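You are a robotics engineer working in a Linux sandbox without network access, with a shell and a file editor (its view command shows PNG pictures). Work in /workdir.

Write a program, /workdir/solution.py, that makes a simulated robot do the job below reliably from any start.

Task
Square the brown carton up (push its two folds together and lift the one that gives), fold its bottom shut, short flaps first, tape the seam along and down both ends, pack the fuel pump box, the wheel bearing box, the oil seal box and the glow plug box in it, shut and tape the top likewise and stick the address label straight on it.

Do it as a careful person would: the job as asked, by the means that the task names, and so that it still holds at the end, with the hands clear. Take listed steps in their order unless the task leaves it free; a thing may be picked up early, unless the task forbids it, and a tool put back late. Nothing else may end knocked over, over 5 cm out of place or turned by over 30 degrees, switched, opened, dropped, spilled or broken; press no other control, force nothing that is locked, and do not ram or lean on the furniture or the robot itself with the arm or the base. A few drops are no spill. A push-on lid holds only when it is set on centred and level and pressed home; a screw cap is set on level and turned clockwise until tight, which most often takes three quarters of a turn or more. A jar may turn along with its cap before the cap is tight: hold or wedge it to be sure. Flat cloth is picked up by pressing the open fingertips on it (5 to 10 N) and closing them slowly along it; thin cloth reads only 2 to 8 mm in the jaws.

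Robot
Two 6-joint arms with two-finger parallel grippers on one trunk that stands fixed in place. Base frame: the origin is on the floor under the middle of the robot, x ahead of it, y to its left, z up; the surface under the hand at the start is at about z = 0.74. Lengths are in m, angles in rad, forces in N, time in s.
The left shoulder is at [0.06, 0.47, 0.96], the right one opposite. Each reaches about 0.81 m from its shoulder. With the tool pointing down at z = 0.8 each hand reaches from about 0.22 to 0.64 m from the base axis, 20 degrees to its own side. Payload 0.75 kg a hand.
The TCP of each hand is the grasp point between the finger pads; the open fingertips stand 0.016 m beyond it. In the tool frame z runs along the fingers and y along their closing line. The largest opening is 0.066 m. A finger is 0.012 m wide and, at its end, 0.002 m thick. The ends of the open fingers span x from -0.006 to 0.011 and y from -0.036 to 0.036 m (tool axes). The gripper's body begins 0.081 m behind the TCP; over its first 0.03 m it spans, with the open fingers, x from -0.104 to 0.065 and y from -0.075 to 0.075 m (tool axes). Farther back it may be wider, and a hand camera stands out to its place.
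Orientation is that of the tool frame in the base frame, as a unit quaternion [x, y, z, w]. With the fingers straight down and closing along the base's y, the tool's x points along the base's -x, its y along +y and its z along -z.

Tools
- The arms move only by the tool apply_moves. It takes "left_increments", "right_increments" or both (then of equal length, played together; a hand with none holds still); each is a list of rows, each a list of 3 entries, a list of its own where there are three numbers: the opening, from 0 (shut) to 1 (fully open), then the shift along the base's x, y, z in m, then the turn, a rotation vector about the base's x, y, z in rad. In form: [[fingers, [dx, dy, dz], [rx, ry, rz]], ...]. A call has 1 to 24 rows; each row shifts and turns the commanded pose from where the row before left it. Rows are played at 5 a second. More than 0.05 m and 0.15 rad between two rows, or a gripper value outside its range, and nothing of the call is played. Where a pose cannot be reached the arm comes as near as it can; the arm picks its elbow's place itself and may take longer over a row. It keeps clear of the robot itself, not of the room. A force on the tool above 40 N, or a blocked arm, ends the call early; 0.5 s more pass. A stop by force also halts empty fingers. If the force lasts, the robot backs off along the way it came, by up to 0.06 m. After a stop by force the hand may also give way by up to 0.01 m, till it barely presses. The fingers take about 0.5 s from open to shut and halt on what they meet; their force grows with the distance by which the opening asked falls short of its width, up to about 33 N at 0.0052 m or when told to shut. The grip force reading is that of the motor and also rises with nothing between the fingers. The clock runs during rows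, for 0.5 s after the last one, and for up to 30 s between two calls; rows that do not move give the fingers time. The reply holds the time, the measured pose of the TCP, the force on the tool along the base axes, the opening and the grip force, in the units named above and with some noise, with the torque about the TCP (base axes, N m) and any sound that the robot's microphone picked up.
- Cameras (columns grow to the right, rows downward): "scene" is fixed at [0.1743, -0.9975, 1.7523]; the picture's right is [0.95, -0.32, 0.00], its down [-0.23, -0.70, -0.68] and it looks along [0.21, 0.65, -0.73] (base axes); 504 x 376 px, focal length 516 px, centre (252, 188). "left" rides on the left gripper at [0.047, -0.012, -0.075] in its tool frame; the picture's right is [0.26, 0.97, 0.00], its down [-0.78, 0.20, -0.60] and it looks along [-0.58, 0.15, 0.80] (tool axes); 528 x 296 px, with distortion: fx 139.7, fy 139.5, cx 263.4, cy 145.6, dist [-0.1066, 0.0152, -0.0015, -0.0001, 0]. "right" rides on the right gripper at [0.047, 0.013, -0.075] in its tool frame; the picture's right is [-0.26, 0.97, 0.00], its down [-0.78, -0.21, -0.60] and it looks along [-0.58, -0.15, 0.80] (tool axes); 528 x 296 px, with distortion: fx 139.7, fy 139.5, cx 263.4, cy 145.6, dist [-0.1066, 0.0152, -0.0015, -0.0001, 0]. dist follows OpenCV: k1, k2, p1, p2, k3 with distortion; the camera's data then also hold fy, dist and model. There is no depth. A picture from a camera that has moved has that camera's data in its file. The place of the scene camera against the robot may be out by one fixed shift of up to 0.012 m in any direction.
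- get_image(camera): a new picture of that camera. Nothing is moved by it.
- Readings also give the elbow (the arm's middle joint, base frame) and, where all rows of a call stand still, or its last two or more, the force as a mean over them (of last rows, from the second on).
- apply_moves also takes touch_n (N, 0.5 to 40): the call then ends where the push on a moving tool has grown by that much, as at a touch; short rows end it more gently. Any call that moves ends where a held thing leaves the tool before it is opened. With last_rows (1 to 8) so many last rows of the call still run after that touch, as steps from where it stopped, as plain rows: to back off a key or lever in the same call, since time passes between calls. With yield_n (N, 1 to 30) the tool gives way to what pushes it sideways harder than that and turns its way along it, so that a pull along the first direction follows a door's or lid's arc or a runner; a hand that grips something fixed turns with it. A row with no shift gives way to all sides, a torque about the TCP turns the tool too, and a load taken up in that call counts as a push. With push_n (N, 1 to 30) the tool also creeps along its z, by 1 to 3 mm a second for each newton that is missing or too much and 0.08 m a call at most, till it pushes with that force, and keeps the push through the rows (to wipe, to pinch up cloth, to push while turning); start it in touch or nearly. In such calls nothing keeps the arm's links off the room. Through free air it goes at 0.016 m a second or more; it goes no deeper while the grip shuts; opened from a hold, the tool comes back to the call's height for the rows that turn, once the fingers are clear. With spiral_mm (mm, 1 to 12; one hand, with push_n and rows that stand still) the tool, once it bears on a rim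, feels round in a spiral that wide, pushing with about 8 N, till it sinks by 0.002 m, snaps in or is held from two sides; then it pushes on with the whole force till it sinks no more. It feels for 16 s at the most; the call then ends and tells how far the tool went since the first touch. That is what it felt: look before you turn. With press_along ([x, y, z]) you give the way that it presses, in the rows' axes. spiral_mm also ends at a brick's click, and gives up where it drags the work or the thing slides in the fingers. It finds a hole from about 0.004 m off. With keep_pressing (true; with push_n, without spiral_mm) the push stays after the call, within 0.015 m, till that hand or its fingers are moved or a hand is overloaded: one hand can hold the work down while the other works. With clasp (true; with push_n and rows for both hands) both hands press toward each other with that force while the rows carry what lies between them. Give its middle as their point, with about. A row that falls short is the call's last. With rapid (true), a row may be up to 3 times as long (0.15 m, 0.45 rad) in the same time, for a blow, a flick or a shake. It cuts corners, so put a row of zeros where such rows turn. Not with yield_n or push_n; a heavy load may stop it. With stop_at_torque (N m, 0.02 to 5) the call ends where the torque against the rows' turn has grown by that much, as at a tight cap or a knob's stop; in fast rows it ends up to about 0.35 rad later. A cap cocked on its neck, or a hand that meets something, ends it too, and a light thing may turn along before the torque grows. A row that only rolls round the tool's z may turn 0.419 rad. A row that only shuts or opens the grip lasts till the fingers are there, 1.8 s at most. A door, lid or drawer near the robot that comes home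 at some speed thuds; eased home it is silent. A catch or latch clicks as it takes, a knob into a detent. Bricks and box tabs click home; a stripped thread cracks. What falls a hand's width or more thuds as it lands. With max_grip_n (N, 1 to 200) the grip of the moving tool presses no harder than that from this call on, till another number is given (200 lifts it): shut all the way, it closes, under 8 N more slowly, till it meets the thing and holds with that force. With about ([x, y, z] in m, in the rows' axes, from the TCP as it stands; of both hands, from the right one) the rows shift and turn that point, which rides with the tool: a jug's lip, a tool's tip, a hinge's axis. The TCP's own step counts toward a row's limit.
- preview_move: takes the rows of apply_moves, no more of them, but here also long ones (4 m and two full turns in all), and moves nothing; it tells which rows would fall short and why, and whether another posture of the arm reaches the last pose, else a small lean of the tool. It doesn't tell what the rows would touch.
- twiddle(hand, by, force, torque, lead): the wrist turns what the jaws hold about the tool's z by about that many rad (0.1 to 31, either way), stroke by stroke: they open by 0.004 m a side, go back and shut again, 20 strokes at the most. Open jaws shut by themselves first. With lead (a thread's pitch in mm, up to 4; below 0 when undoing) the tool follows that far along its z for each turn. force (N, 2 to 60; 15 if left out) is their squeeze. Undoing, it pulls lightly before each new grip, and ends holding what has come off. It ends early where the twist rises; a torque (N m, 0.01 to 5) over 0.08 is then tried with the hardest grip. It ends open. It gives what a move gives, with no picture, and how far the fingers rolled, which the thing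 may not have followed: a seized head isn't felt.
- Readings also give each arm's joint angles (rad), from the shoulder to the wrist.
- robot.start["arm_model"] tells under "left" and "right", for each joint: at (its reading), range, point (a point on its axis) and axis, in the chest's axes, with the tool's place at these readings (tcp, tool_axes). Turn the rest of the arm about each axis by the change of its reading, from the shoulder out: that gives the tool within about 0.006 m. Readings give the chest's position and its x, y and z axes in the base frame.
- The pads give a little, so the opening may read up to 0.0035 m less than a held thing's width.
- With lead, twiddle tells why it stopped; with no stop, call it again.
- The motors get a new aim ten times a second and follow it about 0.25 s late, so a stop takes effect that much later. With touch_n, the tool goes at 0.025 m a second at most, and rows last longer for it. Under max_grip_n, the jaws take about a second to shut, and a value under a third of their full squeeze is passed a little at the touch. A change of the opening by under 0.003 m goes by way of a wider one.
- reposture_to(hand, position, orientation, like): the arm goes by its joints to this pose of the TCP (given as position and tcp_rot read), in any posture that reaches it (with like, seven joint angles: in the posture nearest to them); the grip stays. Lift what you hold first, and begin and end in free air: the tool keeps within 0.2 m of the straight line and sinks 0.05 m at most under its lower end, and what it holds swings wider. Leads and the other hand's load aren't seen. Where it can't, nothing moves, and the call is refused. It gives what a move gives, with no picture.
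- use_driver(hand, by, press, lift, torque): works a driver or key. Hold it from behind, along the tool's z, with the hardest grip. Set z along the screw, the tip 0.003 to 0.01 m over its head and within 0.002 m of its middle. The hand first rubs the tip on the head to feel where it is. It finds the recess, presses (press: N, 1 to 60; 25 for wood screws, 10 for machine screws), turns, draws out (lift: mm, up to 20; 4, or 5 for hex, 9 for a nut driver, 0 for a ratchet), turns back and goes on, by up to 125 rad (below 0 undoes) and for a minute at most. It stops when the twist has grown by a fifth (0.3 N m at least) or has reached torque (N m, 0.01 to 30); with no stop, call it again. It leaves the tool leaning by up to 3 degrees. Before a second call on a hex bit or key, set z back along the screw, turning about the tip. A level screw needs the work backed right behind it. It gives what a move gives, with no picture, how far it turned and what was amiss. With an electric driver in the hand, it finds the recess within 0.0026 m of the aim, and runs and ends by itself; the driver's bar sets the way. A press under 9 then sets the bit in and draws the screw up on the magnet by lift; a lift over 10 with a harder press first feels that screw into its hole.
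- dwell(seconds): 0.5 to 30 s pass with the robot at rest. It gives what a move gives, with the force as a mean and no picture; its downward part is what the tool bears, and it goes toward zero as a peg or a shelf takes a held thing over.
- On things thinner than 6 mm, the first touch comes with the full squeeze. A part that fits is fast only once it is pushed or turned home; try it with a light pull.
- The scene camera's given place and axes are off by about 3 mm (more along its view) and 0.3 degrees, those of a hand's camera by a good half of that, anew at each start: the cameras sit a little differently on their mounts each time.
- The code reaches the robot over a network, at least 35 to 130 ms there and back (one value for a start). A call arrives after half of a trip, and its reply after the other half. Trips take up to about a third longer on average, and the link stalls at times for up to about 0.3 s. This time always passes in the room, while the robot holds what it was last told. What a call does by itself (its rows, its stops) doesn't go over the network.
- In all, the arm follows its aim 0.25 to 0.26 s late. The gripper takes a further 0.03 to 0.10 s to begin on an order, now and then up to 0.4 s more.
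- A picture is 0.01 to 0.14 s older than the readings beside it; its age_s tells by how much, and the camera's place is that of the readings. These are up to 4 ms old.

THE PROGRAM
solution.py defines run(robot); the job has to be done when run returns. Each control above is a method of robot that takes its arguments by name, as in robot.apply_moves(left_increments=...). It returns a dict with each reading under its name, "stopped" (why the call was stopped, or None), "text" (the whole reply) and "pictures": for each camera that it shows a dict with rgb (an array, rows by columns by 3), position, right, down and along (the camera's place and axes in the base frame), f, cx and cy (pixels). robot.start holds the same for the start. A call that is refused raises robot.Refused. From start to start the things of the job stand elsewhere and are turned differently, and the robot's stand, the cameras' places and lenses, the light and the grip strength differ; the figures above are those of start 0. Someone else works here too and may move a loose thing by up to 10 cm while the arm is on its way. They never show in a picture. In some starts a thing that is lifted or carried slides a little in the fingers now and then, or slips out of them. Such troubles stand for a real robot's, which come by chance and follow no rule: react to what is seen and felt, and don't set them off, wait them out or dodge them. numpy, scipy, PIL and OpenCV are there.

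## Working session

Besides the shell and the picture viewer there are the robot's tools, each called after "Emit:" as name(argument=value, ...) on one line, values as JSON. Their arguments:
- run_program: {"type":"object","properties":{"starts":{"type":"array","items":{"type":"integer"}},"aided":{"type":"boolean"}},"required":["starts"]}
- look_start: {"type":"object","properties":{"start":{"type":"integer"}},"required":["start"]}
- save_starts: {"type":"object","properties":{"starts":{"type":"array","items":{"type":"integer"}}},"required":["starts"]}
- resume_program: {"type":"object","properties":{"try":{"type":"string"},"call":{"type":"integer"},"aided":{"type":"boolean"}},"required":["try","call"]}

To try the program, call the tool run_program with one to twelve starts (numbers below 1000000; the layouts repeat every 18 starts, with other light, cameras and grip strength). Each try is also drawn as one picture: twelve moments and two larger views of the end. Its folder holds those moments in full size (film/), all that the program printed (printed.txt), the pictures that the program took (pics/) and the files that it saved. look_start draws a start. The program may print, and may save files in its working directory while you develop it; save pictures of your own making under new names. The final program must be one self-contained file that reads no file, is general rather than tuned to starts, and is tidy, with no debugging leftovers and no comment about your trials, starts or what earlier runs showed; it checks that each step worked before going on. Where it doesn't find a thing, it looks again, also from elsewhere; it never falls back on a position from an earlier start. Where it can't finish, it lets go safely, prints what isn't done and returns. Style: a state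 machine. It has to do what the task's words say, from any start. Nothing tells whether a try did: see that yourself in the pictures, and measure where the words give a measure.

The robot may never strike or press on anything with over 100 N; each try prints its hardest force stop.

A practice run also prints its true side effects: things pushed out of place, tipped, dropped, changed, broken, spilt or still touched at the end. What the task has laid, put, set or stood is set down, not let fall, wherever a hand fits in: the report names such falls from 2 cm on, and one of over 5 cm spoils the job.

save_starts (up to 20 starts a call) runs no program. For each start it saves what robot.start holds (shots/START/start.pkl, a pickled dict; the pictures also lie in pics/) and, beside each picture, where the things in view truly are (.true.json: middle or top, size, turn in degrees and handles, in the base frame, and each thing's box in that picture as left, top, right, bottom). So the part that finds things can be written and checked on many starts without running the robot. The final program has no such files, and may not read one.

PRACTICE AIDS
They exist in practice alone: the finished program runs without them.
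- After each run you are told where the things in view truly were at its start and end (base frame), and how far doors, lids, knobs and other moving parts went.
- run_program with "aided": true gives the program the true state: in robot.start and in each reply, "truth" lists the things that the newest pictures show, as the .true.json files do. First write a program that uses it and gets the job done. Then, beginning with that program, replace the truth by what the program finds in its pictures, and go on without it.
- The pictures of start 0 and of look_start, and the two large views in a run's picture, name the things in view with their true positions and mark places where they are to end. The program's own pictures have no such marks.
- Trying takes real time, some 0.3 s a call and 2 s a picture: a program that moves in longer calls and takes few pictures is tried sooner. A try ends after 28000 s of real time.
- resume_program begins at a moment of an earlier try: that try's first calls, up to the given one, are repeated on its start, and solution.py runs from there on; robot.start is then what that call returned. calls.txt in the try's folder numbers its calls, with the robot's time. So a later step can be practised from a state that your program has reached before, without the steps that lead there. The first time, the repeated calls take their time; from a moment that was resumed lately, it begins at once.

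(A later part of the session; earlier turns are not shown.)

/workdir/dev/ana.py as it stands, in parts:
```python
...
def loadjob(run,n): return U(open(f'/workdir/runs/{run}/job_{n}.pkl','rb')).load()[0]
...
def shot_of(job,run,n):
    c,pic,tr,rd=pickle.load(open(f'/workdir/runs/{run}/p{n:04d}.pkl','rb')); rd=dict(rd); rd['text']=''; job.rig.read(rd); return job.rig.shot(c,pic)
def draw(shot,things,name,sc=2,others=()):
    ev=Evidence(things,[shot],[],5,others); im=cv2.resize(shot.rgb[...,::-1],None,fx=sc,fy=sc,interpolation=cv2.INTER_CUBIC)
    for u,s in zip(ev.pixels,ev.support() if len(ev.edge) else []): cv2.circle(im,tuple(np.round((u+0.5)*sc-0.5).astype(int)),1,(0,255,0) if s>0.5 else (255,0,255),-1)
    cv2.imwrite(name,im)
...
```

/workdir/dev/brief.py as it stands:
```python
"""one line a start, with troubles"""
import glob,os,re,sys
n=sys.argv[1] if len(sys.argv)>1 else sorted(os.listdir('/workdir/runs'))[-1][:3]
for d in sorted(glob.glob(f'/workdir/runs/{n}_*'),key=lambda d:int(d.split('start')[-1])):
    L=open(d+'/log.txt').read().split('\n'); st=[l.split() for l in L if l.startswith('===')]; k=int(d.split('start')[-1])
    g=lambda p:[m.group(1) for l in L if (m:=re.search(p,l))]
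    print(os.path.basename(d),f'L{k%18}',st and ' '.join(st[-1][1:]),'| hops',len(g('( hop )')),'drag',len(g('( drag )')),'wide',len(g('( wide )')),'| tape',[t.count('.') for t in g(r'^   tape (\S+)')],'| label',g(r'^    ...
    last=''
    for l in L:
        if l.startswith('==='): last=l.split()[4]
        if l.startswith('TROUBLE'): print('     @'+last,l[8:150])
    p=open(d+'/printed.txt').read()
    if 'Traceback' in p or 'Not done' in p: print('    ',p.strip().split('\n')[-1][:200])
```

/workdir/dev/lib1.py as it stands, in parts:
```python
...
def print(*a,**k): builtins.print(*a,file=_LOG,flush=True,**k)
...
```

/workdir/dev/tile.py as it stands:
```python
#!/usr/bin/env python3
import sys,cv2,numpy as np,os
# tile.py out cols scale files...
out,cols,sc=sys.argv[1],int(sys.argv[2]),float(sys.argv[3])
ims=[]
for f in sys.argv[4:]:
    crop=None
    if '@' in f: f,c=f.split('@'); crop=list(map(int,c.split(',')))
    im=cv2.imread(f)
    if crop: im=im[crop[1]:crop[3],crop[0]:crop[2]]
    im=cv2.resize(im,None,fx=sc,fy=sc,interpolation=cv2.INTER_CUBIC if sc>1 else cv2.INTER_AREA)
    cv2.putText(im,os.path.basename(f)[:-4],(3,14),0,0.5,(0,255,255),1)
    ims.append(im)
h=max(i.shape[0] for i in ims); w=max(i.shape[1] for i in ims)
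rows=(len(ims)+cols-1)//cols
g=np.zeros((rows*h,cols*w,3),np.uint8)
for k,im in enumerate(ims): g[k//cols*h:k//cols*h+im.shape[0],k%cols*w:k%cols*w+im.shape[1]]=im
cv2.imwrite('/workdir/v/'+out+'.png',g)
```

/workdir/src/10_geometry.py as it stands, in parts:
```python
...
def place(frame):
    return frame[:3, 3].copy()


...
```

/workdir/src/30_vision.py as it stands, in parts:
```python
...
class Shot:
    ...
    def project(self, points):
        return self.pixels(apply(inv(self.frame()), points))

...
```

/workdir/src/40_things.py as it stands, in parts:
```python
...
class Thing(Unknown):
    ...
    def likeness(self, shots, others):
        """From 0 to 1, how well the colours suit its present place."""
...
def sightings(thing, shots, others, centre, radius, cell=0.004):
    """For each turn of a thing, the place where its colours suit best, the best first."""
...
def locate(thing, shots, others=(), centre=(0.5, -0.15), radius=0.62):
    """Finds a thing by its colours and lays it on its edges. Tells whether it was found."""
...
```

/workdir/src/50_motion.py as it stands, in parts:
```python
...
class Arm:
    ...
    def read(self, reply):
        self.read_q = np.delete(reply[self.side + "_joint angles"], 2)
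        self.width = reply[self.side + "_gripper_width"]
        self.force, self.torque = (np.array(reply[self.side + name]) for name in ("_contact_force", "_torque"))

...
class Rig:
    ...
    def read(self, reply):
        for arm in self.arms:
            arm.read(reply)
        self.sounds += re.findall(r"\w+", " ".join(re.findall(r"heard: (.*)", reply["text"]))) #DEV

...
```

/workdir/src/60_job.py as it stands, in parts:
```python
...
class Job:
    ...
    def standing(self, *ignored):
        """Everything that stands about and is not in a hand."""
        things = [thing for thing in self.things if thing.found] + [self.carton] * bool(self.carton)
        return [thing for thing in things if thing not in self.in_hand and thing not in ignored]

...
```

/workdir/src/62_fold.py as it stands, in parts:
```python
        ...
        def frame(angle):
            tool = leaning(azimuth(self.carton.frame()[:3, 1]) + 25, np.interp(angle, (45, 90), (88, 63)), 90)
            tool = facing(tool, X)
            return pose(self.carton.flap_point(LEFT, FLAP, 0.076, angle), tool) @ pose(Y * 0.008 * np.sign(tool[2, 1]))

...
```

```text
truly, at the end (base frame, m): brown carton middle [0.422, -0.148, 0.792], turned -31.0 degrees; fuel pump box middle [0.428, 0.136, 0.76], turned -9.0 degrees; brown carton inside top [0.383, -0.214, 0.748], turned -31.0 degrees; oil seal box middle [0.429, -0.041, 0.756], turned -59.0 degrees; glow plug box middle [0.442, 0.051, 0.754], turned 169.0 degrees; address label middle [0.56, 0.033, 0.815], turned -90.0 degrees; brown carton right top flap middle [0.481, -0.273, 0.877], turned to 0.6 degrees (shut 90.0, open 0.0); brown carton back top flap middle [0.341, -0.297, 0.878], turned to -23.9 degrees (shut 90.0, open 0.0); brown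 carton front top flap middle [0.428, -0.139, 0.88], turned to -17.0 degrees (shut 90.0, open 0.0); brown carton right wall middle [0.481, -0.273, 0.792], turned to 87.4 degrees (shut 90.0, open 0.0); brown carton back wall middle [0.349, -0.283, 0.793], turned to 92.6 degrees (shut 90.0, open 0.0); brown carton left top flap middle [0.289, -0.158, 0.877], turned to -0.7 degrees (shut 90.0, open 0.0); brown carton right bottom flap middle [0.448, -0.255, 0.746], turned to 89.7 degrees (shut 90.0, open 0.0); brown carton back bottom flap middle [0.368, -0.251, 0.742], turned to 89.9 degrees (shut 90.0, open 0.0); brown carton front bottom flap middle [0.402, -0.181, 0.742], turned to 90.0 degrees (shut 90.0, open 0.0); brown carton left wall middle [0.289, -0.159, 0.792], turned to 87.4 degrees (shut 90.0, open 0.0)
truly, parts that move: brown carton back bottom flap turns from 90 (shut) to 0 (open) degrees: 0 at the start, -20.2 to 90.3 on the way, 89.9 at the end; brown carton back wall turns from 90 (shut) to 0 (open) degrees: 178 at the start, 45 to 178 on the way, 92.6 at the end; brown carton right bottom flap turns from 90 (shut) to 0 (open) degrees: -0 at the start, -0.1 to 110.7 on the way, 89.7 at the end; brown carton front bottom flap turns from 90 (shut) to 0 (open) degrees: 0 at the start, -5.5 to 90.3 on the way, 90 at the end; brown carton right wall turns from 90 (shut) to 0 (open) degrees: 2 at the start, 2 to 135 on the way, 87.4 at the end; brown carton left bottom flap turns from 90 (shut) to 0 (open) degrees: 0 at the start, 0 to 119.7 on the way, 89.7 at the end; brown carton left wall turns from 90 (shut) to 0 (open) degrees: 2 at the start, 2 to 135 on the way, 87.4 at the end; brown carton back top flap turns from 90 (shut) to 0 (open) degrees: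 0 at the start, -46 to 5.4 on the way, -23.9 at the end
pack: the fuel pump box is not in sight
pack: the fuel pump box is not in sight
pack: the fuel pump box is not in sight
pack: the fuel pump box is not in sight
pack: the fuel pump box is not in sight
pack: the fuel pump box is not in sight
pack: the fuel pump box is not in sight
pack: the fuel pump box is not in sight
pack: the fuel pump box is not in sight
pack: the fuel pump box is not in sight
pack: the fuel pump box is not in sight
Not done: pack the fuel pump box, pack the wheel bearing box, pack the oil seal box, pack the glow plug box, fold and tape its top, stick the label straight on it

start 8: the program ran to its end; ended at 1255 s after 923 calls; force stops 0; side effects: none; picture: runs/093_start8/film.png
truly, at the start (base frame, m): fuel pump box middle [0.44, 0.286, 0.76], turned 167.0 degrees; brown carton inside top [0.379, -0.099, 0.818], turned -97.0 degrees; wheel bearing box middle [0.324, 0.098, 0.752], turned 89.0 degrees; oil seal box middle [0.437, 0.179, 0.756], turned -123.0 degrees; glow plug box middle [0.328, 0.198, 0.754], turned -11.0 degrees; address label middle [0.561, 0.187, 0.815], turned -66.0 degrees; brown carton left bottom flap middle [0.344, -0.059, 0.748], turned to 0.0 degrees (shut 90.0, open 0.0); brown carton front bottom flap middle [0.335, -0.093, 0.742], turned to 0.0 degrees (shut 90.0, open 0.0); brown carton left wall middle [0.428, -0.07, 0.748], turned to 2.0 degrees (shut 90.0, open 0.0); brown carton back bottom flap middle [0.317, -0.242, 0.751], turned to 0.0 degrees (shut 90.0, open 0.0); brown carton back wall middle [0.405, -0.253, 0.751], turned to 178.0 degrees (shut 90.0, open 0.0); brown carton right bottom flap middle [0.316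, -0.277, 0.744], turned to -0.0 degrees (shut 90.0, open 0.0); brown carton left top flap middle [0.512, -0.08, 0.748], turned to 0.0 degrees (shut 90.0, open 0.0); brown carton front top flap middle [0.512, -0.115, 0.742], turned to 0.0 degrees (shut 90.0, open 0.0); brown carton right wall middle [0.4, -0.288, 0.744], turned to 2.0 degrees (shut 90.0, open 0.0); label feeder middle [0.585, 0.197, 0.777], turned -66.0 degrees
truly, at the end (base frame, m): brown carton middle [0.409, -0.137, 0.792], turned -30.0 degrees; address label middle [0.389, -0.187, 0.845], turned -121.0 degrees; label feeder middle [0.585, 0.197, 0.777], turned -66.0 degrees; folded blue t-shirt middle [0.459, -0.847, 0.769], turned -89.0 degrees; folded blue t-shirt middle [0.476, -0.842, 0.749], turned -91.0 degrees; brown carton back wall middle [0.337, -0.273, 0.792], turned to 92.5 degrees (shut 90.0, open 0.0); brown carton back top flap middle [0.356, -0.24, 0.843], turned to 90.2 degrees (shut 90.0, open 0.0); red tape gun middle [0.58, -0.471, 0.769], turned 11.0 degrees; brown carton right top flap middle [0.436, -0.243, 0.839], turned to 90.0 degrees (shut 90.0, open 0.0)
truly, parts that move: brown carton left bottom flap turns from 90 (shut) to 0 (open) degrees: 0 at the start, -0.1 to 116.3 on the way, 89.7 at the end; brown carton front bottom flap turns from 90 (shut) to 0 (open) degrees: 0 at the start, -5.4 to 90.4 on the way, 90 at the end; brown carton left wall turns from 90 (shut) to 0 (open) degrees: 2 at the start, 2 to 135 on the way, 87.5 at the end; brown carton back bottom flap turns from 90 (shut) to 0 (open) degrees: 0 at the start, -21.9 to 90.3 on the way, 90 at the end; brown carton back wall turns from 90 (shut) to 0 (open) degrees: 178 at the start, 45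 to 178 on the way, 92.5 at the end; brown carton right bottom flap turns from 90 (shut) to 0 (open) degrees: -0 at the start, -0 to 113.9 on the way, 89.7 at the end; brown carton left top flap turns from 90 (shut) to 0 (open) degrees: 0 at the start, -0.7 to 110.6 on the way, 89.9 at the end; brown carton front top flap turns from 90 (shut) to 0 (open) degrees: 0 at the start, -32.9 to 90.4 on the way, 90.3 at the end

start 9: the program ran to its end; ended at 1235 s after 903 calls; force stops 0; side effects: none; picture: runs/093_start9/film.png
truly, at the start (base frame, m): brown carton middle [0.4, -0.149, 0.742], turned -85.0 degrees; fuel pump box middle [0.417, 0.181, 0.76], turned 72.0 degrees; brown carton inside top [0.356, -0.153, 0.818], turned -85.0 degrees; wheel bearing box middle [0.298, 0.028, 0.752], turned -1.0 degrees; oil seal box middle [0.415, 0.045, 0.756], turned -101.0 degrees; glow plug box middle [0.3, 0.14, 0.754], turned 82.0 degrees; address label middle [0.539, 0.17, 0.815], turned -105.0 degrees; brown carton back wall middle [0.414, -0.298, 0.751], turned to 178.0 degrees (shut 90.0, open 0.0); brown carton back top flap middle [0.503, -0.29, 0.751], turned to 0.0 degrees (shut 90.0, open 0.0); brown carton back bottom flap middle [0.326, -0.306, 0.751], turned to 0.0 degrees (shut 90.0, open 0.0); brown carton left wall middle [0.397, -0.114, 0.748], turned to 2.0 degrees (shut 90.0, open 0.0); brown carton front top flap middle [0.489, -0.141, 0.742], turned to 0.0 degrees (shut 90.0, open 0.0); brown carton front bottom flap middle [0.312, -0.157, 0.742], turned to 0.0 degrees (shut 90.0, open 0.0); brown carton left top flap middle [0.481, -0.106, 0.748], turned to 0.0 degrees (shut 90.0, open 0.0); brown carton left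 bottom flap middle [0.312, -0.122, 0.748], turned to 0.0 degrees (shut 90.0, open 0.0); leaflet middle [0.676, -0.19, 0.873], turned -81.0 degrees
truly, at the end (base frame, m): brown carton middle [0.402, -0.135, 0.792], turned -29.0 degrees; address label middle [0.385, -0.187, 0.845], turned -120.0 degrees; brown carton back top flap middle [0.352, -0.24, 0.843], turned to 90.1 degrees (shut 90.0, open 0.0); brown carton front top flap middle [0.384, -0.169, 0.843], turned to 90.2 degrees (shut 90.0, open 0.0); brown carton left top flap middle [0.304, -0.167, 0.839], turned to 89.9 degrees (shut 90.0, open 0.0); brown carton back wall middle [0.334, -0.273, 0.792], turned to 92.5 degrees (shut 90.0, open 0.0); brown carton left wall middle [0.27, -0.15, 0.792], turned to 87.5 degrees (shut 90.0, open 0.0); leaflet middle [0.679, -0.189, 0.873], turned -80.0 degrees; red tape gun middle [0.455, -0.577, 0.769], turned 16.0 degrees
truly, parts that move: brown carton back wall turns from 90 (shut) to 0 (open) degrees: 178 at the start, 45 to 178 on the way, 92.5 at the end; brown carton back top flap turns from 90 (shut) to 0 (open) degrees: 0 at the start, -45.2 to 90.3 on the way, 90.1 at the end; brown carton back bottom flap turns from 90 (shut) to 0 (open) degrees: 0 at the start, -23.2 to 90.3 on the way, 90 at the end; brown carton left wall turns from 90 (shut) to 0 (open) degrees: 2 at the start, 2 to 135 on the way, 87.5 at the end; brown carton front top flap turns from 90 (shut) to 0 (open) degrees: 0 at the start, -34.8 to 90.4 on the way, 90.2 at the end; brown carton front bottom flap turns from 90 (shut) to 0 (open) degrees: 0 at the start, -4.4 to 90.4 on the way, 90 at the end; brown carton left top flap turns from 90 (shut) to 0 (open) degrees: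 0 at the start, -0.9 to 110.7 on the way, 89.9 at the end; brown carton left bottom flap turns from 90 (shut) to 0 (open) degrees: 0 at the start, 0 to 113.5 on the way, 89.7 at the end

start 11: the program ran to its end; ended at 1394 s after 1014 calls; force stops 0; side effects: none; picture: runs/093_start11/film.png
truly, at the start (base frame, m): fuel pump box middle [0.316, 0.161, 0.76], turned -22.0 degrees; brown carton inside top [0.38, -0.127, 0.818], turned -90.0 degrees; wheel bearing box middle [0.316, 0.049, 0.752], turned 42.0 degrees; oil seal box middle [0.459, 0.092, 0.756], turned 54.0 degrees; glow plug box middle [0.412, 0.264, 0.754], turned -177.0 degrees; address label middle [0.56, 0.133, 0.815], turned -90.0 degrees; brown carton back bottom flap middle [0.336, -0.277, 0.751], turned to 0.0 degrees (shut 90.0, open 0.0); brown carton front bottom flap middle [0.336, -0.127, 0.742], turned to 0.0 degrees (shut 90.0, open 0.0); brown carton back wall middle [0.425, -0.277, 0.751], turned to 178.0 degrees (shut 90.0, open 0.0); brown carton left bottom flap middle [0.34, -0.092, 0.748], turned to 0.0 degrees (shut 90.0, open 0.0); brown carton left wall middle [0.425, -0.092, 0.748], turned to 2.0 degrees (shut 90.0, open 0.0); brown carton right bottom flap middle [0.34, -0.312, 0.744], turned to -0.0 degrees (shut 90.0, open 0.0); brown carton right wall middle [0.425, -0.312, 0.744], turned to 2.0 degrees (shut 90.0, open 0.0); brown carton back top flap middle [0.514, -0.277, 0.751], turned to 0.0 degrees (shut 90.0, open 0.0); brown carton front top flap middle [0.514, -0.127, 0.742], turned to 0.0 degrees (shut 90.0, open 0.0); brown carton left top flap middle [0.51, -0.092, 0.748], turned to 0.0 degrees (shut 90.0, open 0.0)
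truly, at the end (base frame, m): brown carton middle [0.428, -0.136, 0.792], turned -30.0 degrees; address label middle [0.404, -0.189, 0.845], turned -121.0 degrees; brown carton right top flap middle [0.456, -0.242, 0.839], turned to 89.8 degrees (shut 90.0, open 0.0); brown carton back top flap middle [0.377, -0.239, 0.843], turned to 90.0 degrees (shut 90.0, open 0.0); brown carton right wall middle [0.49, -0.26, 0.792], turned to 87.5 degrees (shut 90.0, open 0.0); brown carton front top flap middle [0.409, -0.169, 0.843], turned to 90.2 degrees (shut 90.0, open 0.0); brown carton back wall middle [0.358, -0.272, 0.792], turned to 92.5 degrees (shut 90.0, open 0.0); brown carton left top flap middle [0.33, -0.166, 0.839], turned to 89.8 degrees (shut 90.0, open 0.0); red tape gun middle [0.485, -0.547, 0.769], turned 11.0 degrees; label feeder middle [0.586, 0.133, 0.777], turned -90.0 degrees; brown carton left wall middle [0.296, -0.149, 0.792], turned to 87.5 degrees (shut 90.0, open 0.0); leaflet middle [0.799, -0.202, 0.873], turned -90.0 degrees
truly, parts that move: brown carton back bottom flap turns from 90 (shut) to 0 (open) degrees: 0 at the start, -22.9 to 90.3 on the way, 90 at the end; brown carton front bottom flap turns from 90 (shut) to 0 (open) degrees: 0 at the start, -6 to 90.4 on the way, 90 at the end; brown carton back wall turns from 90 (shut) to 0 (open) degrees: 178 at the start, 45 to 178 on the way, 92.5 at the end; brown carton left bottom flap turns from 90 (shut) to 0 (open) degrees: 0 at the start, 0 to 121.3 on the way, 89.7 at the end; brown carton left wall turns from 90 (shut) to 0 (open) degrees: 2 at the start, 2 to 135 on the way, 87.5 at the end; brown carton right bottom flap turns from 90 (shut) to 0 (open) degrees: -0 at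 the start, -0 to 113.9 on the way, 89.7 at the end; brown carton right wall turns from 90 (shut) to 0 (open) degrees: 2 at the start, 2 to 135 on the way, 87.5 at the end; brown carton back top flap turns from 90 (shut) to 0 (open) degrees: 0 at the start, -45.8 to 90.3 on the way, 90 at the end

start 12: the program ran to its end; ended at 679 s after 527 calls; force stops 0; side effects: none; picture: runs/093_start12/film.png
truly, at the start (base frame, m): fuel pump box middle [0.407, 0.208, 0.76], turned -153.0 degrees; brown carton inside top [0.334, -0.163, 0.818], turned -112.0 degrees; wheel bearing box middle [0.298, 0.024, 0.752], turned -158.0 degrees; oil seal box middle [0.388, 0.034, 0.756], turned -123.0 degrees; glow plug box middle [0.302, 0.192, 0.754], turned 70.0 degrees; address label middle [0.56, 0.119, 0.815], turned -70.0 degrees; brown carton left bottom flap middle [0.309, -0.115, 0.748], turned to 0.0 degrees (shut 90.0, open 0.0); brown carton front bottom flap middle [0.293, -0.147, 0.742], turned to 0.0 degrees (shut 90.0, open 0.0); brown carton left wall middle [0.388, -0.147, 0.748], turned to 2.0 degrees (shut 90.0, open 0.0); brown carton back bottom flap middle [0.237, -0.286, 0.751], turned to 0.0 degrees (shut 90.0, open 0.0); brown carton left top flap middle [0.467, -0.179, 0.748], turned to 0.0 degrees (shut 90.0, open 0.0); brown carton back wall middle [0.319, -0.319, 0.751], turned to 178.0 degrees (shut 90.0, open 0.0); brown carton front top flap middle [0.457, -0.213, 0.742], turned to 0.0 degrees (shut 90.0, open 0.0); brown carton back top flap middle [0.402, -0.352, 0.751], turned to 0.0 degrees (shut 90.0, open 0.0); label feeder middle [0.585, 0.127, 0.777], turned -70.0 degrees; leaflet middle [0.674, -0.203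, 0.873], turned -105.0 degrees
truly, at the end (base frame, m): brown carton middle [0.381, -0.122, 0.866], turned 150.0 degrees; fuel pump box middle [0.407, 0.208, 0.76], turned -153.0 degrees; brown carton inside top [0.342, -0.189, 0.911], turned 150.0 degrees; wheel bearing box middle [0.298, 0.024, 0.752], turned -158.0 degrees; oil seal box middle [0.388, 0.034, 0.756], turned -123.0 degrees; glow plug box middle [0.302, 0.192, 0.754], turned 70.0 degrees; address label middle [0.56, 0.119, 0.815], turned -70.0 degrees; brown carton back wall middle [0.299, -0.252, 0.866], turned to 92.5 degrees (shut 90.0, open 0.0); brown carton back top flap middle [0.299, -0.251, 0.778], turned to 1.3 degrees (shut 90.0, open 0.0); brown carton back bottom flap middle [0.318, -0.219, 0.917], turned to 90.1 degrees (shut 90.0, open 0.0); brown carton right bottom flap middle [0.275, -0.152, 0.913], turned to 89.8 degrees (shut 90.0, open 0.0); brown carton left bottom flap middle [0.404, -0.222, 0.913], turned to 89.8 degrees (shut 90.0, open 0.0); brown carton left wall middle [0.437, -0.243, 0.866], turned to 87.5 degrees (shut 90.0, open 0.0); brown carton right wall middle [0.243, -0.131, 0.866], turned to 87.5 degrees (shut 90.0, open 0.0); brown carton front bottom flap middle [0.362, -0.155, 0.917], turned to 89.9 degrees (shut 90.0, open 0.0); brown carton left top flap middle [0.437, -0.243, 0.782], turned to -1.0 degrees (shut 90.0, open 0.0)
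truly, parts that move: brown carton left bottom flap turns from 90 (shut) to 0 (open) degrees: 0 at the start, 0 to 112.7 on the way, 89.8 at the end; brown carton front bottom flap turns from 90 (shut) to 0 (open) degrees: 0 at the start, -5.8 to 90.3 on the way, 89.9 at the end; brown carton left wall turns from 90 (shut) to 0 (open) degrees: 2 at the start, 2 to 135 on the way, 87.5 at the end; brown carton back bottom flap turns from 90 (shut) to 0 (open) degrees: 0 at the start, -32.8 to 90.3 on the way, 90.1 at the end; brown carton left top flap turns from 90 (shut) to 0 (open) degrees: 0 at the start, -1.3 to 0 on the way, -1 at the end; brown carton back wall turns from 90 (shut) to 0 (open) degrees: 178 at the start, 45 to 178 on the way, 92.5 at the end; brown carton front top flap turns from 90 (shut) to 0 (open) degrees: 0 at the start, -1.2 to 4.6 on the way, 0.6 at the end; brown carton back top flap turns from 90 (shut) to 0 (open) degrees: 0 at the start, -6.3 to 3.2 on the way, 1.3 at the end
turn_over: a move was cut short (out of reach)
turn_over: a move was cut short (out of reach)
turn_over: a move was cut short (out of reach)
turn_over: a move was cut short (out of reach)
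recover: a move was cut short (out of reach)
recover: a move was cut short (out of reach)
recover: a move was cut short (out of reach)
recover: a move was cut short (out of reach)
recover: a move was cut short (out of reach)
recover: a move was cut short (out of reach)
recover: a move was cut short (out of reach)
Not done: pack the fuel pump box, pack the wheel bearing box, pack the oil seal box, pack the glow plug box, fold and tape its top, stick the label straight on it

start 14: the program ran to its end; ended at 1229 s after 891 calls; force stops 0; side effects: none; picture: runs/093_start14/film.png
truly, at the start (base frame, m): brown carton middle [0.349, -0.112, 0.742], turned -74.0 degrees; fuel pump box middle [0.413, 0.239, 0.76], turned -115.0 degrees; brown carton inside top [0.306, -0.124, 0.818], turned -74.0 degrees; wheel bearing box middle [0.344, 0.093, 0.752], turned -66.0 degrees; oil seal box middle [0.446, 0.082, 0.756], turned 154.0 degrees; glow plug box middle [0.298, 0.206, 0.754], turned 70.0 degrees; address label middle [0.553, 0.129, 0.815], turned -65.0 degrees; brown carton left wall middle [0.339, -0.078, 0.748], turned to 2.0 degrees (shut 90.0, open 0.0); brown carton left bottom flap middle [0.258, -0.101, 0.748], turned to 0.0 degrees (shut 90.0, open 0.0); brown carton front bottom flap middle [0.263, -0.136, 0.742], turned to 0.0 degrees (shut 90.0, open 0.0); brown carton left top flap middle [0.421, -0.055, 0.748], turned to 0.0 degrees (shut 90.0, open 0.0); brown carton front top flap middle [0.435, -0.088, 0.742], turned to 0.0 degrees (shut 90.0, open 0.0); brown carton back wall middle [0.389, -0.256, 0.751], turned to 178.0 degrees (shut 90.0, open 0.0); brown carton back bottom flap middle [0.304, -0.28, 0.751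], turned to 0.0 degrees (shut 90.0, open 0.0); brown carton back top flap middle [0.475, -0.232, 0.751], turned to 0.0 degrees (shut 90.0, open 0.0); label feeder middle [0.576, 0.139, 0.777], turned -65.0 degrees
truly, at the end (base frame, m): brown carton middle [0.425, -0.138, 0.792], turned -27.0 degrees; address label middle [0.406, -0.185, 0.845], turned -117.0 degrees; brown carton back top flap middle [0.378, -0.243, 0.843], turned to 90.1 degrees (shut 90.0, open 0.0); brown carton left top flap middle [0.328, -0.172, 0.839], turned to 89.9 degrees (shut 90.0, open 0.0); brown carton front top flap middle [0.408, -0.172, 0.843], turned to 90.2 degrees (shut 90.0, open 0.0); brown carton back wall middle [0.36, -0.277, 0.792], turned to 92.5 degrees (shut 90.0, open 0.0); brown carton left wall middle [0.293, -0.156, 0.792], turned to 87.5 degrees (shut 90.0, open 0.0); red tape gun middle [0.455, -0.486, 0.769], turned 6.0 degrees; label feeder middle [0.576, 0.139, 0.777], turned -65.0 degrees; leaflet middle [0.754, -0.221, 0.873], turned -81.0 degrees
truly, parts that move: brown carton left wall turns from 90 (shut) to 0 (open) degrees: 2 at the start, 2 to 135 on the way, 87.5 at the end; brown carton left bottom flap turns from 90 (shut) to 0 (open) degrees: 0 at the start, 0 to 116.7 on the way, 89.7 at the end; brown carton front bottom flap turns from 90 (shut) to 0 (open) degrees: 0 at the start, -5.6 to 90.3 on the way, 90 at the end; brown carton left top flap turns from 90 (shut) to 0 (open) degrees: 0 at the start, -0.7 to 110.6 on the way, 89.9 at the end; brown carton front top flap turns from 90 (shut) to 0 (open) degrees: 0 at the start, -32.8 to 90.4 on the way, 90.2 at the end; brown carton back wall turns from 90 (shut) to 0 (open) degrees: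 178 at the start, 45 to 178 on the way, 92.5 at the end; brown carton back bottom flap turns from 90 (shut) to 0 (open) degrees: 0 at the start, -23.3 to 90.3 on the way, 90 at the end; brown carton back top flap turns from 90 (shut) to 0 (open) degrees: 0 at the start, -44 to 90.3 on the way, 90.1 at the end

start 15: the program ran to its end; ended at 1370 s after 1084 calls; force stops 0; side effects: none; picture: runs/093_start15/film.png
truly, at the start (base frame, m): brown carton middle [0.394, -0.104, 0.742], turned -85.0 degrees; fuel pump box middle [0.398, 0.248, 0.76], turned 63.0 degrees; brown carton inside top [0.349, -0.108, 0.818], turned -85.0 degrees; wheel bearing box middle [0.355, 0.085, 0.752], turned 81.0 degrees; oil seal box middle [0.44, 0.074, 0.756], turned -26.0 degrees; glow plug box middle [0.308, 0.261, 0.754], turned 99.0 degrees; address label middle [0.584, 0.118, 0.815], turned -98.0 degrees; brown carton left wall middle [0.391, -0.069, 0.748], turned to 2.0 degrees (shut 90.0, open 0.0); brown carton back wall middle [0.406, -0.254, 0.751], turned to 178.0 degrees (shut 90.0, open 0.0); brown carton front bottom flap middle [0.305, -0.112, 0.742], turned to 0.0 degrees (shut 90.0, open 0.0); brown carton left bottom flap middle [0.306, -0.076, 0.748], turned to 0.0 degrees (shut 90.0, open 0.0); brown carton front top flap middle [0.482, -0.097, 0.742], turned to 0.0 degrees (shut 90.0, open 0.0); brown carton left top flap middle [0.475, -0.063, 0.748], turned to 0.0 degrees (shut 90.0, open 0.0); brown carton back bottom flap middle [0.317, -0.261, 0.751], turned to 0.0 degrees (shut 90.0, open 0.0); brown carton back top flap middle [0.494, -0.247, 0.751], turned to 0.0 degrees (shut 90.0, open 0.0); label feeder middle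 [0.61, 0.114, 0.777], turned -98.0 degrees
truly, at the end (base frame, m): brown carton middle [0.416, -0.128, 0.792], turned -29.0 degrees; address label middle [0.398, -0.174, 0.845], turned -118.0 degrees; brown carton back top flap middle [0.366, -0.232, 0.843], turned to 90.2 degrees (shut 90.0, open 0.0); brown carton front top flap middle [0.397, -0.161, 0.843], turned to 90.3 degrees (shut 90.0, open 0.0); brown carton left top flap middle [0.317, -0.16, 0.839], turned to 89.9 degrees (shut 90.0, open 0.0); brown carton back wall middle [0.347, -0.266, 0.792], turned to 92.5 degrees (shut 90.0, open 0.0); brown carton left wall middle [0.283, -0.143, 0.792], turned to 87.5 degrees (shut 90.0, open 0.0); label feeder middle [0.61, 0.114, 0.777], turned -98.0 degrees; red tape gun middle [0.524, -0.523, 0.769], turned 7.0 degrees; leaflet middle [0.742, -0.192, 0.873], turned -79.0 degrees
truly, parts that move: brown carton left wall turns from 90 (shut) to 0 (open) degrees: 2 at the start, 2 to 135 on the way, 87.5 at the end; brown carton back wall turns from 90 (shut) to 0 (open) degrees: 178 at the start, 45 to 178 on the way, 92.5 at the end; brown carton front bottom flap turns from 90 (shut) to 0 (open) degrees: 0 at the start, -5.4 to 90.4 on the way, 90 at the end; brown carton left bottom flap turns from 90 (shut) to 0 (open) degrees: 0 at the start, 0 to 113 on the way, 89.7 at the end; brown carton front top flap turns from 90 (shut) to 0 (open) degrees: 0 at the start, -35.2 to 90.4 on the way, 90.3 at the end; brown carton left top flap turns from 90 (shut) to 0 (open) degrees: 0 at the start, -1 to 110.7 on the way, 89.9 at the end; brown carton back bottom flap turns from 90 (shut) to 0 (open) degrees: 0 at the start, -29.4 to 90.3 on the way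, 90 at the end; brown carton back top flap turns from 90 (shut) to 0 (open) degrees: 0 at the start, -45.9 to 90.3 on the way, 90.2 at the end
pack: a move was cut short (stopped in row 8 (right hand): the held thing left the tool; the commanded pose is now the measured one)
pack: the fuel pump box is not in the right hand
recover: a move was cut short (stopped in row 1 (right hand): the held thing left the tool; the commanded pose is now the measured one)
put_gun_back: a move was cut short (out of reach)

start 16: the program ran to its end; ended at 1466 s after 1046 calls; force stops 0; side effects: none; picture: runs/093_start16/film.png
truly, at the start (base frame, m): brown carton middle [0.475, -0.077, 0.742], turned -90.0 degrees; fuel pump box middle [0.494, 0.179, 0.76], turned -130.0 degrees; brown carton inside top [0.43, -0.077, 0.818], turned -90.0 degrees; wheel bearing box middle [0.329, 0.095, 0.752], turned 90.0 degrees; oil seal box middle [0.417, 0.077, 0.756], turned -160.0 degrees; glow plug box middle [0.358, 0.207, 0.754], turned -109.0 degrees; address label middle [0.61, 0.183, 0.815], turned -90.0 degrees; brown carton front bottom flap middle [0.386, -0.077, 0.742], turned to 0.0 degrees (shut 90.0, open 0.0); brown carton left bottom flap middle [0.39, -0.042, 0.748], turned to 0.0 degrees (shut 90.0, open 0.0); brown carton back bottom flap middle [0.386, -0.227, 0.751], turned to 0.0 degrees (shut 90.0, open 0.0); brown carton left wall middle [0.475, -0.042, 0.748], turned to 2.0 degrees (shut 90.0, open 0.0); brown carton back wall middle [0.475, -0.227, 0.751], turned to 178.0 degrees (shut 90.0, open 0.0); label feeder middle [0.636, 0.183, 0.777], turned -90.0 degrees; brown carton left top flap middle [0.56, -0.042, 0.748], turned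 to 0.0 degrees (shut 90.0, open 0.0); brown carton front top flap middle [0.564, -0.077, 0.742], turned to 0.0 degrees (shut 90.0, open 0.0); brown carton back top flap middle [0.564, -0.227, 0.751], turned to 0.0 degrees (shut 90.0, open 0.0)
truly, at the end (base frame, m): brown carton middle [0.438, -0.131, 0.792], turned -30.0 degrees; address label middle [0.416, -0.177, 0.845], turned -120.0 degrees; brown carton back top flap middle [0.386, -0.234, 0.843], turned to 90.2 degrees (shut 90.0, open 0.0); brown carton left top flap middle [0.339, -0.161, 0.839], turned to 90.0 degrees (shut 90.0, open 0.0); brown carton front top flap middle [0.419, -0.164, 0.843], turned to 90.3 degrees (shut 90.0, open 0.0); brown carton back wall middle [0.367, -0.267, 0.792], turned to 92.5 degrees (shut 90.0, open 0.0); brown carton left wall middle [0.305, -0.143, 0.792], turned to 87.5 degrees (shut 90.0, open 0.0); red tape gun middle [0.528, -0.494, 0.769], turned 10.0 degrees
truly, parts that move: brown carton front bottom flap turns from 90 (shut) to 0 (open) degrees: 0 at the start, -5.7 to 90.3 on the way, 90 at the end; brown carton left bottom flap turns from 90 (shut) to 0 (open) degrees: 0 at the start, 0 to 116.9 on the way, 89.7 at the end; brown carton back bottom flap turns from 90 (shut) to 0 (open) degrees: 0 at the start, -26.6 to 90.3 on the way, 90 at the end; brown carton left wall turns from 90 (shut) to 0 (open) degrees: 2 at the start, 2 to 135 on the way, 87.5 at the end; brown carton back wall turns from 90 (shut) to 0 (open) degrees: 178 at the start, 45 to 178 on the way, 92.5 at the end; brown carton left top flap turns from 90 (shut) to 0 (open) degrees: 0 at the start, -1 to 110.7 on the way, 90 at the end; brown carton front top flap turns from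 90 (shut) to 0 (open) degrees: 0 at the start, -34.4 to 90.4 on the way, 90.3 at the end; brown carton back top flap turns from 90 (shut) to 0 (open) degrees: 0 at the start, -46.2 to 90.4 on the way, 90.2 at the end
pack: a move was cut short (stopped in row 2 (left hand): the held thing left the tool; the commanded pose is now the measured one)
pack: a move was cut short (stopped in row 10 (right hand): the held thing left the tool; the commanded pose is now the measured one)

start 17: the program ran to its end; ended at 1207 s after 872 calls; force stops 0; side effects: none; picture: runs/093_start17/film.png
truly, at the start (base frame, m): fuel pump box middle [0.538, 0.199, 0.76], turned 98.0 degrees; brown carton inside top [0.376, -0.154, 0.818], turned -59.0 degrees; wheel bearing box middle [0.326, 0.071, 0.752], turned -90.0 degrees; oil seal box middle [0.414, 0.127, 0.756], turned 150.0 degrees; glow plug box middle [0.313, 0.199, 0.754], turned 93.0 degrees; address label middle [0.587, 0.053, 0.815], turned -79.0 degrees; brown carton left bottom flap middle [0.323, -0.145, 0.748], turned to 0.0 degrees (shut 90.0, open 0.0); brown carton front bottom flap middle [0.338, -0.177, 0.742], turned to 0.0 degrees (shut 90.0, open 0.0); brown carton left wall middle [0.396, -0.101, 0.748], turned to 2.0 degrees (shut 90.0, open 0.0); brown carton back bottom flap middle [0.416, -0.305, 0.751], turned to 0.0 degrees (shut 90.0, open 0.0); brown carton left top flap middle [0.468, -0.057, 0.748], turned to 0.0 degrees (shut 90.0, open 0.0); brown carton front top flap middle [0.49, -0.085, 0.742], turned to 0.0 degrees (shut 90.0, open 0.0); brown carton back wall middle [0.492, -0.259, 0.751], turned to 178.0 degrees (shut 90.0, open 0.0); brown carton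 right bottom flap middle [0.438, -0.333, 0.744], turned to -0.0 degrees (shut 90.0, open 0.0); brown carton back top flap middle [0.568, -0.213, 0.751], turned to 0.0 degrees (shut 90.0, open 0.0); label feeder middle [0.612, 0.058, 0.777], turned -79.0 degrees
truly, at the end (base frame, m): brown carton middle [0.413, -0.137, 0.792], turned -30.0 degrees; address label middle [0.386, -0.186, 0.845], turned -120.0 degrees; folded blue t-shirt middle [0.459, -0.897, 0.769], turned -89.0 degrees; label feeder middle [0.612, 0.058, 0.777], turned -79.0 degrees; folded blue t-shirt middle [0.476, -0.892, 0.749], turned -91.0 degrees; red tape gun middle [0.585, -0.524, 0.769], turned 2.0 degrees; brown carton back wall middle [0.342, -0.273, 0.792], turned to 92.6 degrees (shut 90.0, open 0.0); brown carton back top flap middle [0.361, -0.24, 0.843], turned to 90.0 degrees (shut 90.0, open 0.0)
truly, parts that move: brown carton left bottom flap turns from 90 (shut) to 0 (open) degrees: 0 at the start, 0 to 125.2 on the way, 89.7 at the end; brown carton front bottom flap turns from 90 (shut) to 0 (open) degrees: 0 at the start, -6.1 to 90.4 on the way, 90 at the end; brown carton left wall turns from 90 (shut) to 0 (open) degrees: 2 at the start, 2 to 135 on the way, 87.4 at the end; brown carton back bottom flap turns from 90 (shut) to 0 (open) degrees: 0 at the start, -20.9 to 90.3 on the way, 90 at the end; brown carton left top flap turns from 90 (shut) to 0 (open) degrees: 0 at the start, -1.1 to 110.6 on the way, 89.7 at the end; brown carton front top flap turns from 90 (shut) to 0 (open) degrees: 0 at the start, -35.8 to 90.4 on the way, 90 at the end; brown carton back wall turns from 90 (shut) to 0 (open) degrees: 178 at the start, 45 to 178 on the way, 92.6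 at the end; brown carton right bottom flap turns from 90 (shut) to 0 (open) degrees: -0 at the start, -0 to 111.4 on the way, 89.7 at the end
```

```bash
cd /workdir; python3 dev/brief.py
```

```text
093_start0 L0 done at call 872 t=1220 cpu=76 | hops 8 drag 0 wide 4 | tape [0, 0] | label ['-0.70'] | down [2, -4, 5, 0]
093_start1 L1 done at call 1047 t=1366 cpu=81 | hops 10 drag 3 wide 3 | tape [1, 0] | label ['-0.29'] | down [2, 0, 1, 4]
     @475 pack the left hand did not meet the wheel bearing box
     @526 pack the left hand did not meet the wheel bearing box
093_start2 L2 done at call 973 t=1318 cpu=89 | hops 10 drag 0 wide 5 | tape [0, 0] | label ['-0.84'] | down [1, -3, 4, 1]
     @469 pack a move was cut short (stopped in row 11 (right hand): the held thing left the tool; the commanded pose is now the measured one)
093_start5 L5 done at call 1076 t=1364 cpu=114 | hops 12 drag 0 wide 1 | tape [0] | label [] | down [1, -4, 3, 0]
     @408 pack the fuel pump box is not in sight
     @471 pack the fuel pump box is not in sight
     @533 pack the fuel pump box is not in sight
     @595 pack the fuel pump box is not in sight
     @657 pack the fuel pump box is not in sight
     @719 pack the fuel pump box is not in sight
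     @781 pack the fuel pump box is not in sight
     @843 pack the fuel pump box is not in sight
     @905 pack the fuel pump box is not in sight
     @967 pack the fuel pump box is not in sight
     @1029 pack the fuel pump box is not in sight
     Not done: pack the fuel pump box, pack the wheel bearing box, pack the oil seal box, pack the glow plug box, fold and tape its top, stick the label straight on it
093_start8 L8 done at call 923 t=1255 cpu=71 | hops 8 drag 0 wide 4 | tape [0, 0] | label ['-0.52'] | down [1, -2, 2, 3]
093_start9 L9 done at call 903 t=1235 cpu=78 | hops 8 drag 0 wide 2 | tape [0, 0] | label ['-0.67'] | down [2, -1, 1, 2]
093_start11 L11 done at call 1014 t=1394 cpu=77 | hops 7 drag 0 wide 3 | tape [7, 0, 0] | label ['-1.07'] | down [2, -3, 0, 1]
093_start12 L12 done at call 527 t=679 cpu=49 | hops 0 drag 0 wide 2 | tape [0] | label [] | down [1, -5, -1, -1]
     @369 turn_over a move was cut short (out of reach)
     @403 turn_over a move was cut short (out of reach)
     @436 turn_over a move was cut short (out of reach)
     @469 turn_over a move was cut short (out of reach)
     @475 recover a move was cut short (out of reach)
     @484 recover a move was cut short (out of reach)
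     @492 recover a move was cut short (out of reach)
     @499 recover a move was cut short (out of reach)
     @505 recover a move was cut short (out of reach)
     @511 recover a move was cut short (out of reach)
     @517 recover a move was cut short (out of reach)
     Not done: pack the fuel pump box, pack the wheel bearing box, pack the oil seal box, pack the glow plug box, fold and tape its top, stick the label straight on it
093_start14 L14 done at call 891 t=1229 cpu=70 | hops 8 drag 0 wide 5 | tape [0, 0] | label ['0.655'] | down [3, -1, 2, 3]
093_start15 L15 done at call 1084 t=1370 cpu=91 | hops 11 drag 0 wide 2 | tape [0, 0] | label ['0.748'] | down [2, 1, -1, 4]
     @411 pack a move was cut short (stopped in row 8 (right hand): the held thing left the tool; the commanded pose is now the measured one)
     @505 pack the fuel pump box is not in the right hand
     @524 recover a move was cut short (stopped in row 1 (right hand): the held thing left the tool; the commanded pose is now the measured one)
     @972 put_gun_back a move was cut short (out of reach)
093_start16 L16 done at call 1046 t=1466 cpu=104 | hops 13 drag 0 wide 2 | tape [0, 0] | label ['0.248'] | down [5, 1, 1, 4]
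     @387 pack a move was cut short (stopped in row 2 (left hand): the held thing left the tool; the commanded pose is now the measured one)
     @471 pack a move was cut short (stopped in row 10 (right hand): the held thing left the tool; the commanded pose is now the measured one)
093_start17 L17 done at call 872 t=1207 cpu=72 | hops 8 drag 0 wide 4 | tape [1, 0] | label ['-0.16'] | down [1, 0, 1, 4]
```

```bash
cd /workdir/runs && grep -A1 "=== lay_out" 093_start5/log.txt | head -1; sed -n 1,3p 093_start5/log.txt | cut -c1-250; grep -B2 -A9 "=== pack at call 408" 093_start5/log.txt | cut -c1-170; echo; grep -A9 "=== turn_over at call 369" 093_start12/log.txt | cut -c1-250; grep -A5 "=== recover at call 475" 093_start12/log.txt | cut -c1-250; echo; grep -A6 "=== put_gun_back at call 972" 093_start15/log.txt | cut -c1-250; echo; grep -A12 "=== pack at call 505" 093_start15/log.txt | cut -c1-200;  echo; grep -A9 "=== pack at call 475" 093_start1/log.txt | cut -c1-200
cd ..; cat > /tmp/a.py <<'E'
exec(open('/workdir/dev/ana.py').read())
run='093_start5'; job=loadjob(run,408); box=job.boxes[0]
fs=sorted(int(os.path.basename(f)[1:5]) for f in glob.glob(f'runs/{run}/p0*.pkl')); fs=[n for n in fs if 408<n<445]; print(fs)
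for i,n in enumerate(fs[:4]):
    s=shot_of(job,run,n); x0=box.x.copy(); box.quality=0
    print(n,s.side,locate(box,[s],job.standing(box),x0,0.13),box.quality,box.likeness([s],job.standing(box)),sightings(box,[s],job.standing(box),x0,0.13)[0], s.hsv[tuple(np.round(s.project(place(box.frame())+Z*0.04)[::-1]).astype(int).clip(0,295))]); box.x=x0
    draw(s,[box],f'v/a{i}.png',others=job.standing(box))
E
python3 /tmp/a.py; python3 dev/tile.py out 2 0.7 v/a0.png v/a1.png
```

```text
=== lay_out at call 31 t=44 cpu=15
   brow 0.57(-7,0,-0) tape 0.57(-9,-1,0) leaf 0.62? addr 0.58(-6,-2,-0) fuel 0.45(-5,-1,-1) whee 0.56(-6,-1,-1) oil  0.53(-5,-1,-0) glow 0.60(-5,-1,-1)
   (-0.7,-0.3,0.3,2.5,1.0,2.0) (0.0,0.3,-0.1,-0.1,1.4,-2.8)
   edge 0.2430000000000001
  again #407 fuel pump box moved 29 q0.37 at(437,109)170 err(9,-27,-1)
  again #408 fuel pump box moved 1 q0.36 at(437,109)169 err(9,-27,-2)
=== pack at call 408 t=538 cpu=39
   hop fuel pump box left tilt0 (323,73,740)
TROUBLE pack the fuel pump box is not in sight
 #441 l (360,270,1030) e(0,-0,-0) r(-0,0,0) F(2,-1,0) w66.0 lee0.93
 #441 r (453,-355,1077) e(3,-5,-3) r(-0,0,0) F(0,-0,-1) w66.0 lee0.74
   TRUTH trouble #444 o(385,-216,792) az-31 w(-0.00,-0.00,-1.00) th87 U(90,90,90,90) L(-17,1,-24,-1)
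=== recover at call 444 t=588 cpu=44
  follow #471 o(385,-216,792) az149 w(0.00,0.00,1.00) th93 U(-17,-1,-24,1) L(90,90,90,90) | q0.49 e(-5,-3,-0) r(0,-0,0) th-0 U(-0,1,2,-1)
  follow #471 no truth
=== pack at call 471 t=618 cpu=45

=== turn_over at call 369 t=503 cpu=40
      NOTE #372 right hand out of reach, approached as far as the arm can: row 4 (row 4: the arm would meet the robot's body; short by 0.012 m and 0.07 rad)
TROUBLE turn_over a move was cut short (out of reach)
 #372 l (360,273,1030) e(0,3,0) r(-0,0,0) F(2,-0,0) w0.0 lee0.93
 #372 r (269,-296,892) e(0,0,0) r(0,0,0) F(-3,0,2) w65.7 lee0.28
   TRUTH trouble #375 o(340,-187,866) az150 w(0.00,-0.00,1.00) th88 U(90,90,90,90) L(1,1,1,-1)
=== recover at call 375 t=511 cpu=41
      NOTE #382 right hand out of reach, approached as far as the arm can: row 1 (row 1: the arm would meet the robot's body; short by 0.008 m and 0.0 rad)
      NOTE #383 right hand out of reach, approached as far as the arm can: row 1 (row 1: the arm would meet the robot's body; short by 0.013 m and 0.0 rad)
  follow #403 no truth
=== recover at call 475 t=644 cpu=48
      NOTE #481 right hand out of reach, approached as far as the arm can: row 1 (row 1: the arm would meet the robot's body; short by 0.004 m and 0.017 rad)
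TROUBLE recover a move was cut short (out of reach)
 #481 l (351,273,1149) e(1,-2,0) r(0,0,-1) F(-1,0,-1) w65.0 lee0.52
 #481 r (285,-292,850) e(0,0,0) r(0,0,0) F(1,-1,0) w65.7 lee0.36
   TRUTH trouble #484 o(340,-187,866) az150 w(-0.00,0.00,1.00) th88 U(90,90,90,90) L(1,1,1,-1)

=== put_gun_back at call 972 t=1202 cpu=80
      NOTE #982 right hand out of reach, approached as far as the arm can: row 1 (row 1: the arm can't take that pose from this posture; short by 0.0 m and 0.052 rad)
TROUBLE put_gun_back a move was cut short (out of reach)
 #982 l (359,270,1029) e(-1,0,-1) r(0,0,-0) F(-1,-2,-0) w0.0 lee0.93
 #982 r (470,-550,772) e(0,0,0) r(0,0,0) F(-0,0,-1) w49.6 lee0.52
   TRUTH trouble #985 o(383,-197,792) az-28 w(0.00,0.00,-1.00) th88 U(90,90,90,90) L(90,90,90,90)
=== recover at call 985 t=1221 cpu=81

=== pack at call 505 t=646 cpu=52
   hop fuel pump box right tilt10 False
  again #511 fuel pump box moved 1 q0.54 at(321,4)150 err(4,-2,-1)
  again #514 fuel pump box moved 0 q0.56 at(321,5)150 err(4,-1,-1)
TROUBLE pack the fuel pump box is not in the right hand
 #521 l (358,271,1030) e(-2,1,0) r(-0,0,-0) F(0,-0,0) w65.7 lee0.93
 #521 r (318,7,819) e(-1,1,-2) r(0,1,0) F(1,2,-1) w0.0 lee0.39
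   TRUTH trouble #524 o(381,-197,792) az-29 w(0.00,-0.00,-1.00) th87 U(90,90,90,90) L(-17,1,-24,-1)
=== recover at call 524 t=668 cpu=54
      NOTE #525 stopped in row 1 (right hand): the held thing left the tool; the commanded pose is now the measured one
TROUBLE recover a move was cut short (stopped in row 1 (right hand): the held thing left the tool; the commanded pose is now the measured one)
 #525 l (358,270,1032) e(0,0,0) r(0,0,0) F(0,-0,0) w65.7 lee0.93
 #525 r (318,7,820) e(-1,1,-1) r(0,1,0) F(0,0,-0) w0.0 lee0.39

=== pack at call 475 t=615 cpu=44
   drag wheel bearing box left (-60,0,0) tilt38 0.41821083740992104
  again #480 wheel bearing box moved 6 q0.50 at(573,23)-9 err(-1,-2,-0)
  again #482 wheel bearing box moved 0 q0.50 at(573,23)-9 err(-1,-2,-0)
TROUBLE pack the left hand did not meet the wheel bearing box
 #496 l (570,20,778) e(7,-5,18) r(-1,-2,-0) F(-4,4,7) w0.0 lee0.13
 #496 r (360,-270,1029) e(-0,0,-1) r(-0,-0,0) F(0,2,-0) w65.6 lee0.94
   TRUTH trouble #499 o(380,-198,793) az-30 w(-0.00,-0.00,-1.00) th87 U(90,90,90,90) L(-17,1,-24,-0)
=== recover at call 499 t=638 cpu=45
  follow #526 no truth
[411, 413, 415, 417, 420, 422, 424, 426, 428, 430, 432, 435, 437, 439, 441, 442, 443, 444]
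411 left False 0.31383884 0.3650856 (0.7022406458854675, array([4.4901058e-01, 1.1294170e-01, 1.7400000e+02])) [354.7253      0.780477    0.7359293]
413 left True 0.35272592 0.51269346 (0.7357946634292603, array([ 0.55701058,  0.1489417 , 90.        ])) [6.24004    0.41124287 0.279771  ]
415 left False 0.31754377 0.040315986 (0.6863772869110107, array([  0.56101058,   0.1369417 , 102.        ])) [44.56263     0.56475335  0.9248961 ]
417 left True 0.37163594 0.34943497 (0.6540794372558594, array([ 0.55701058,  0.1489417 , 96.        ])) [3.5514691e+02 3.6581287e-01 2.4625584e-01]
```

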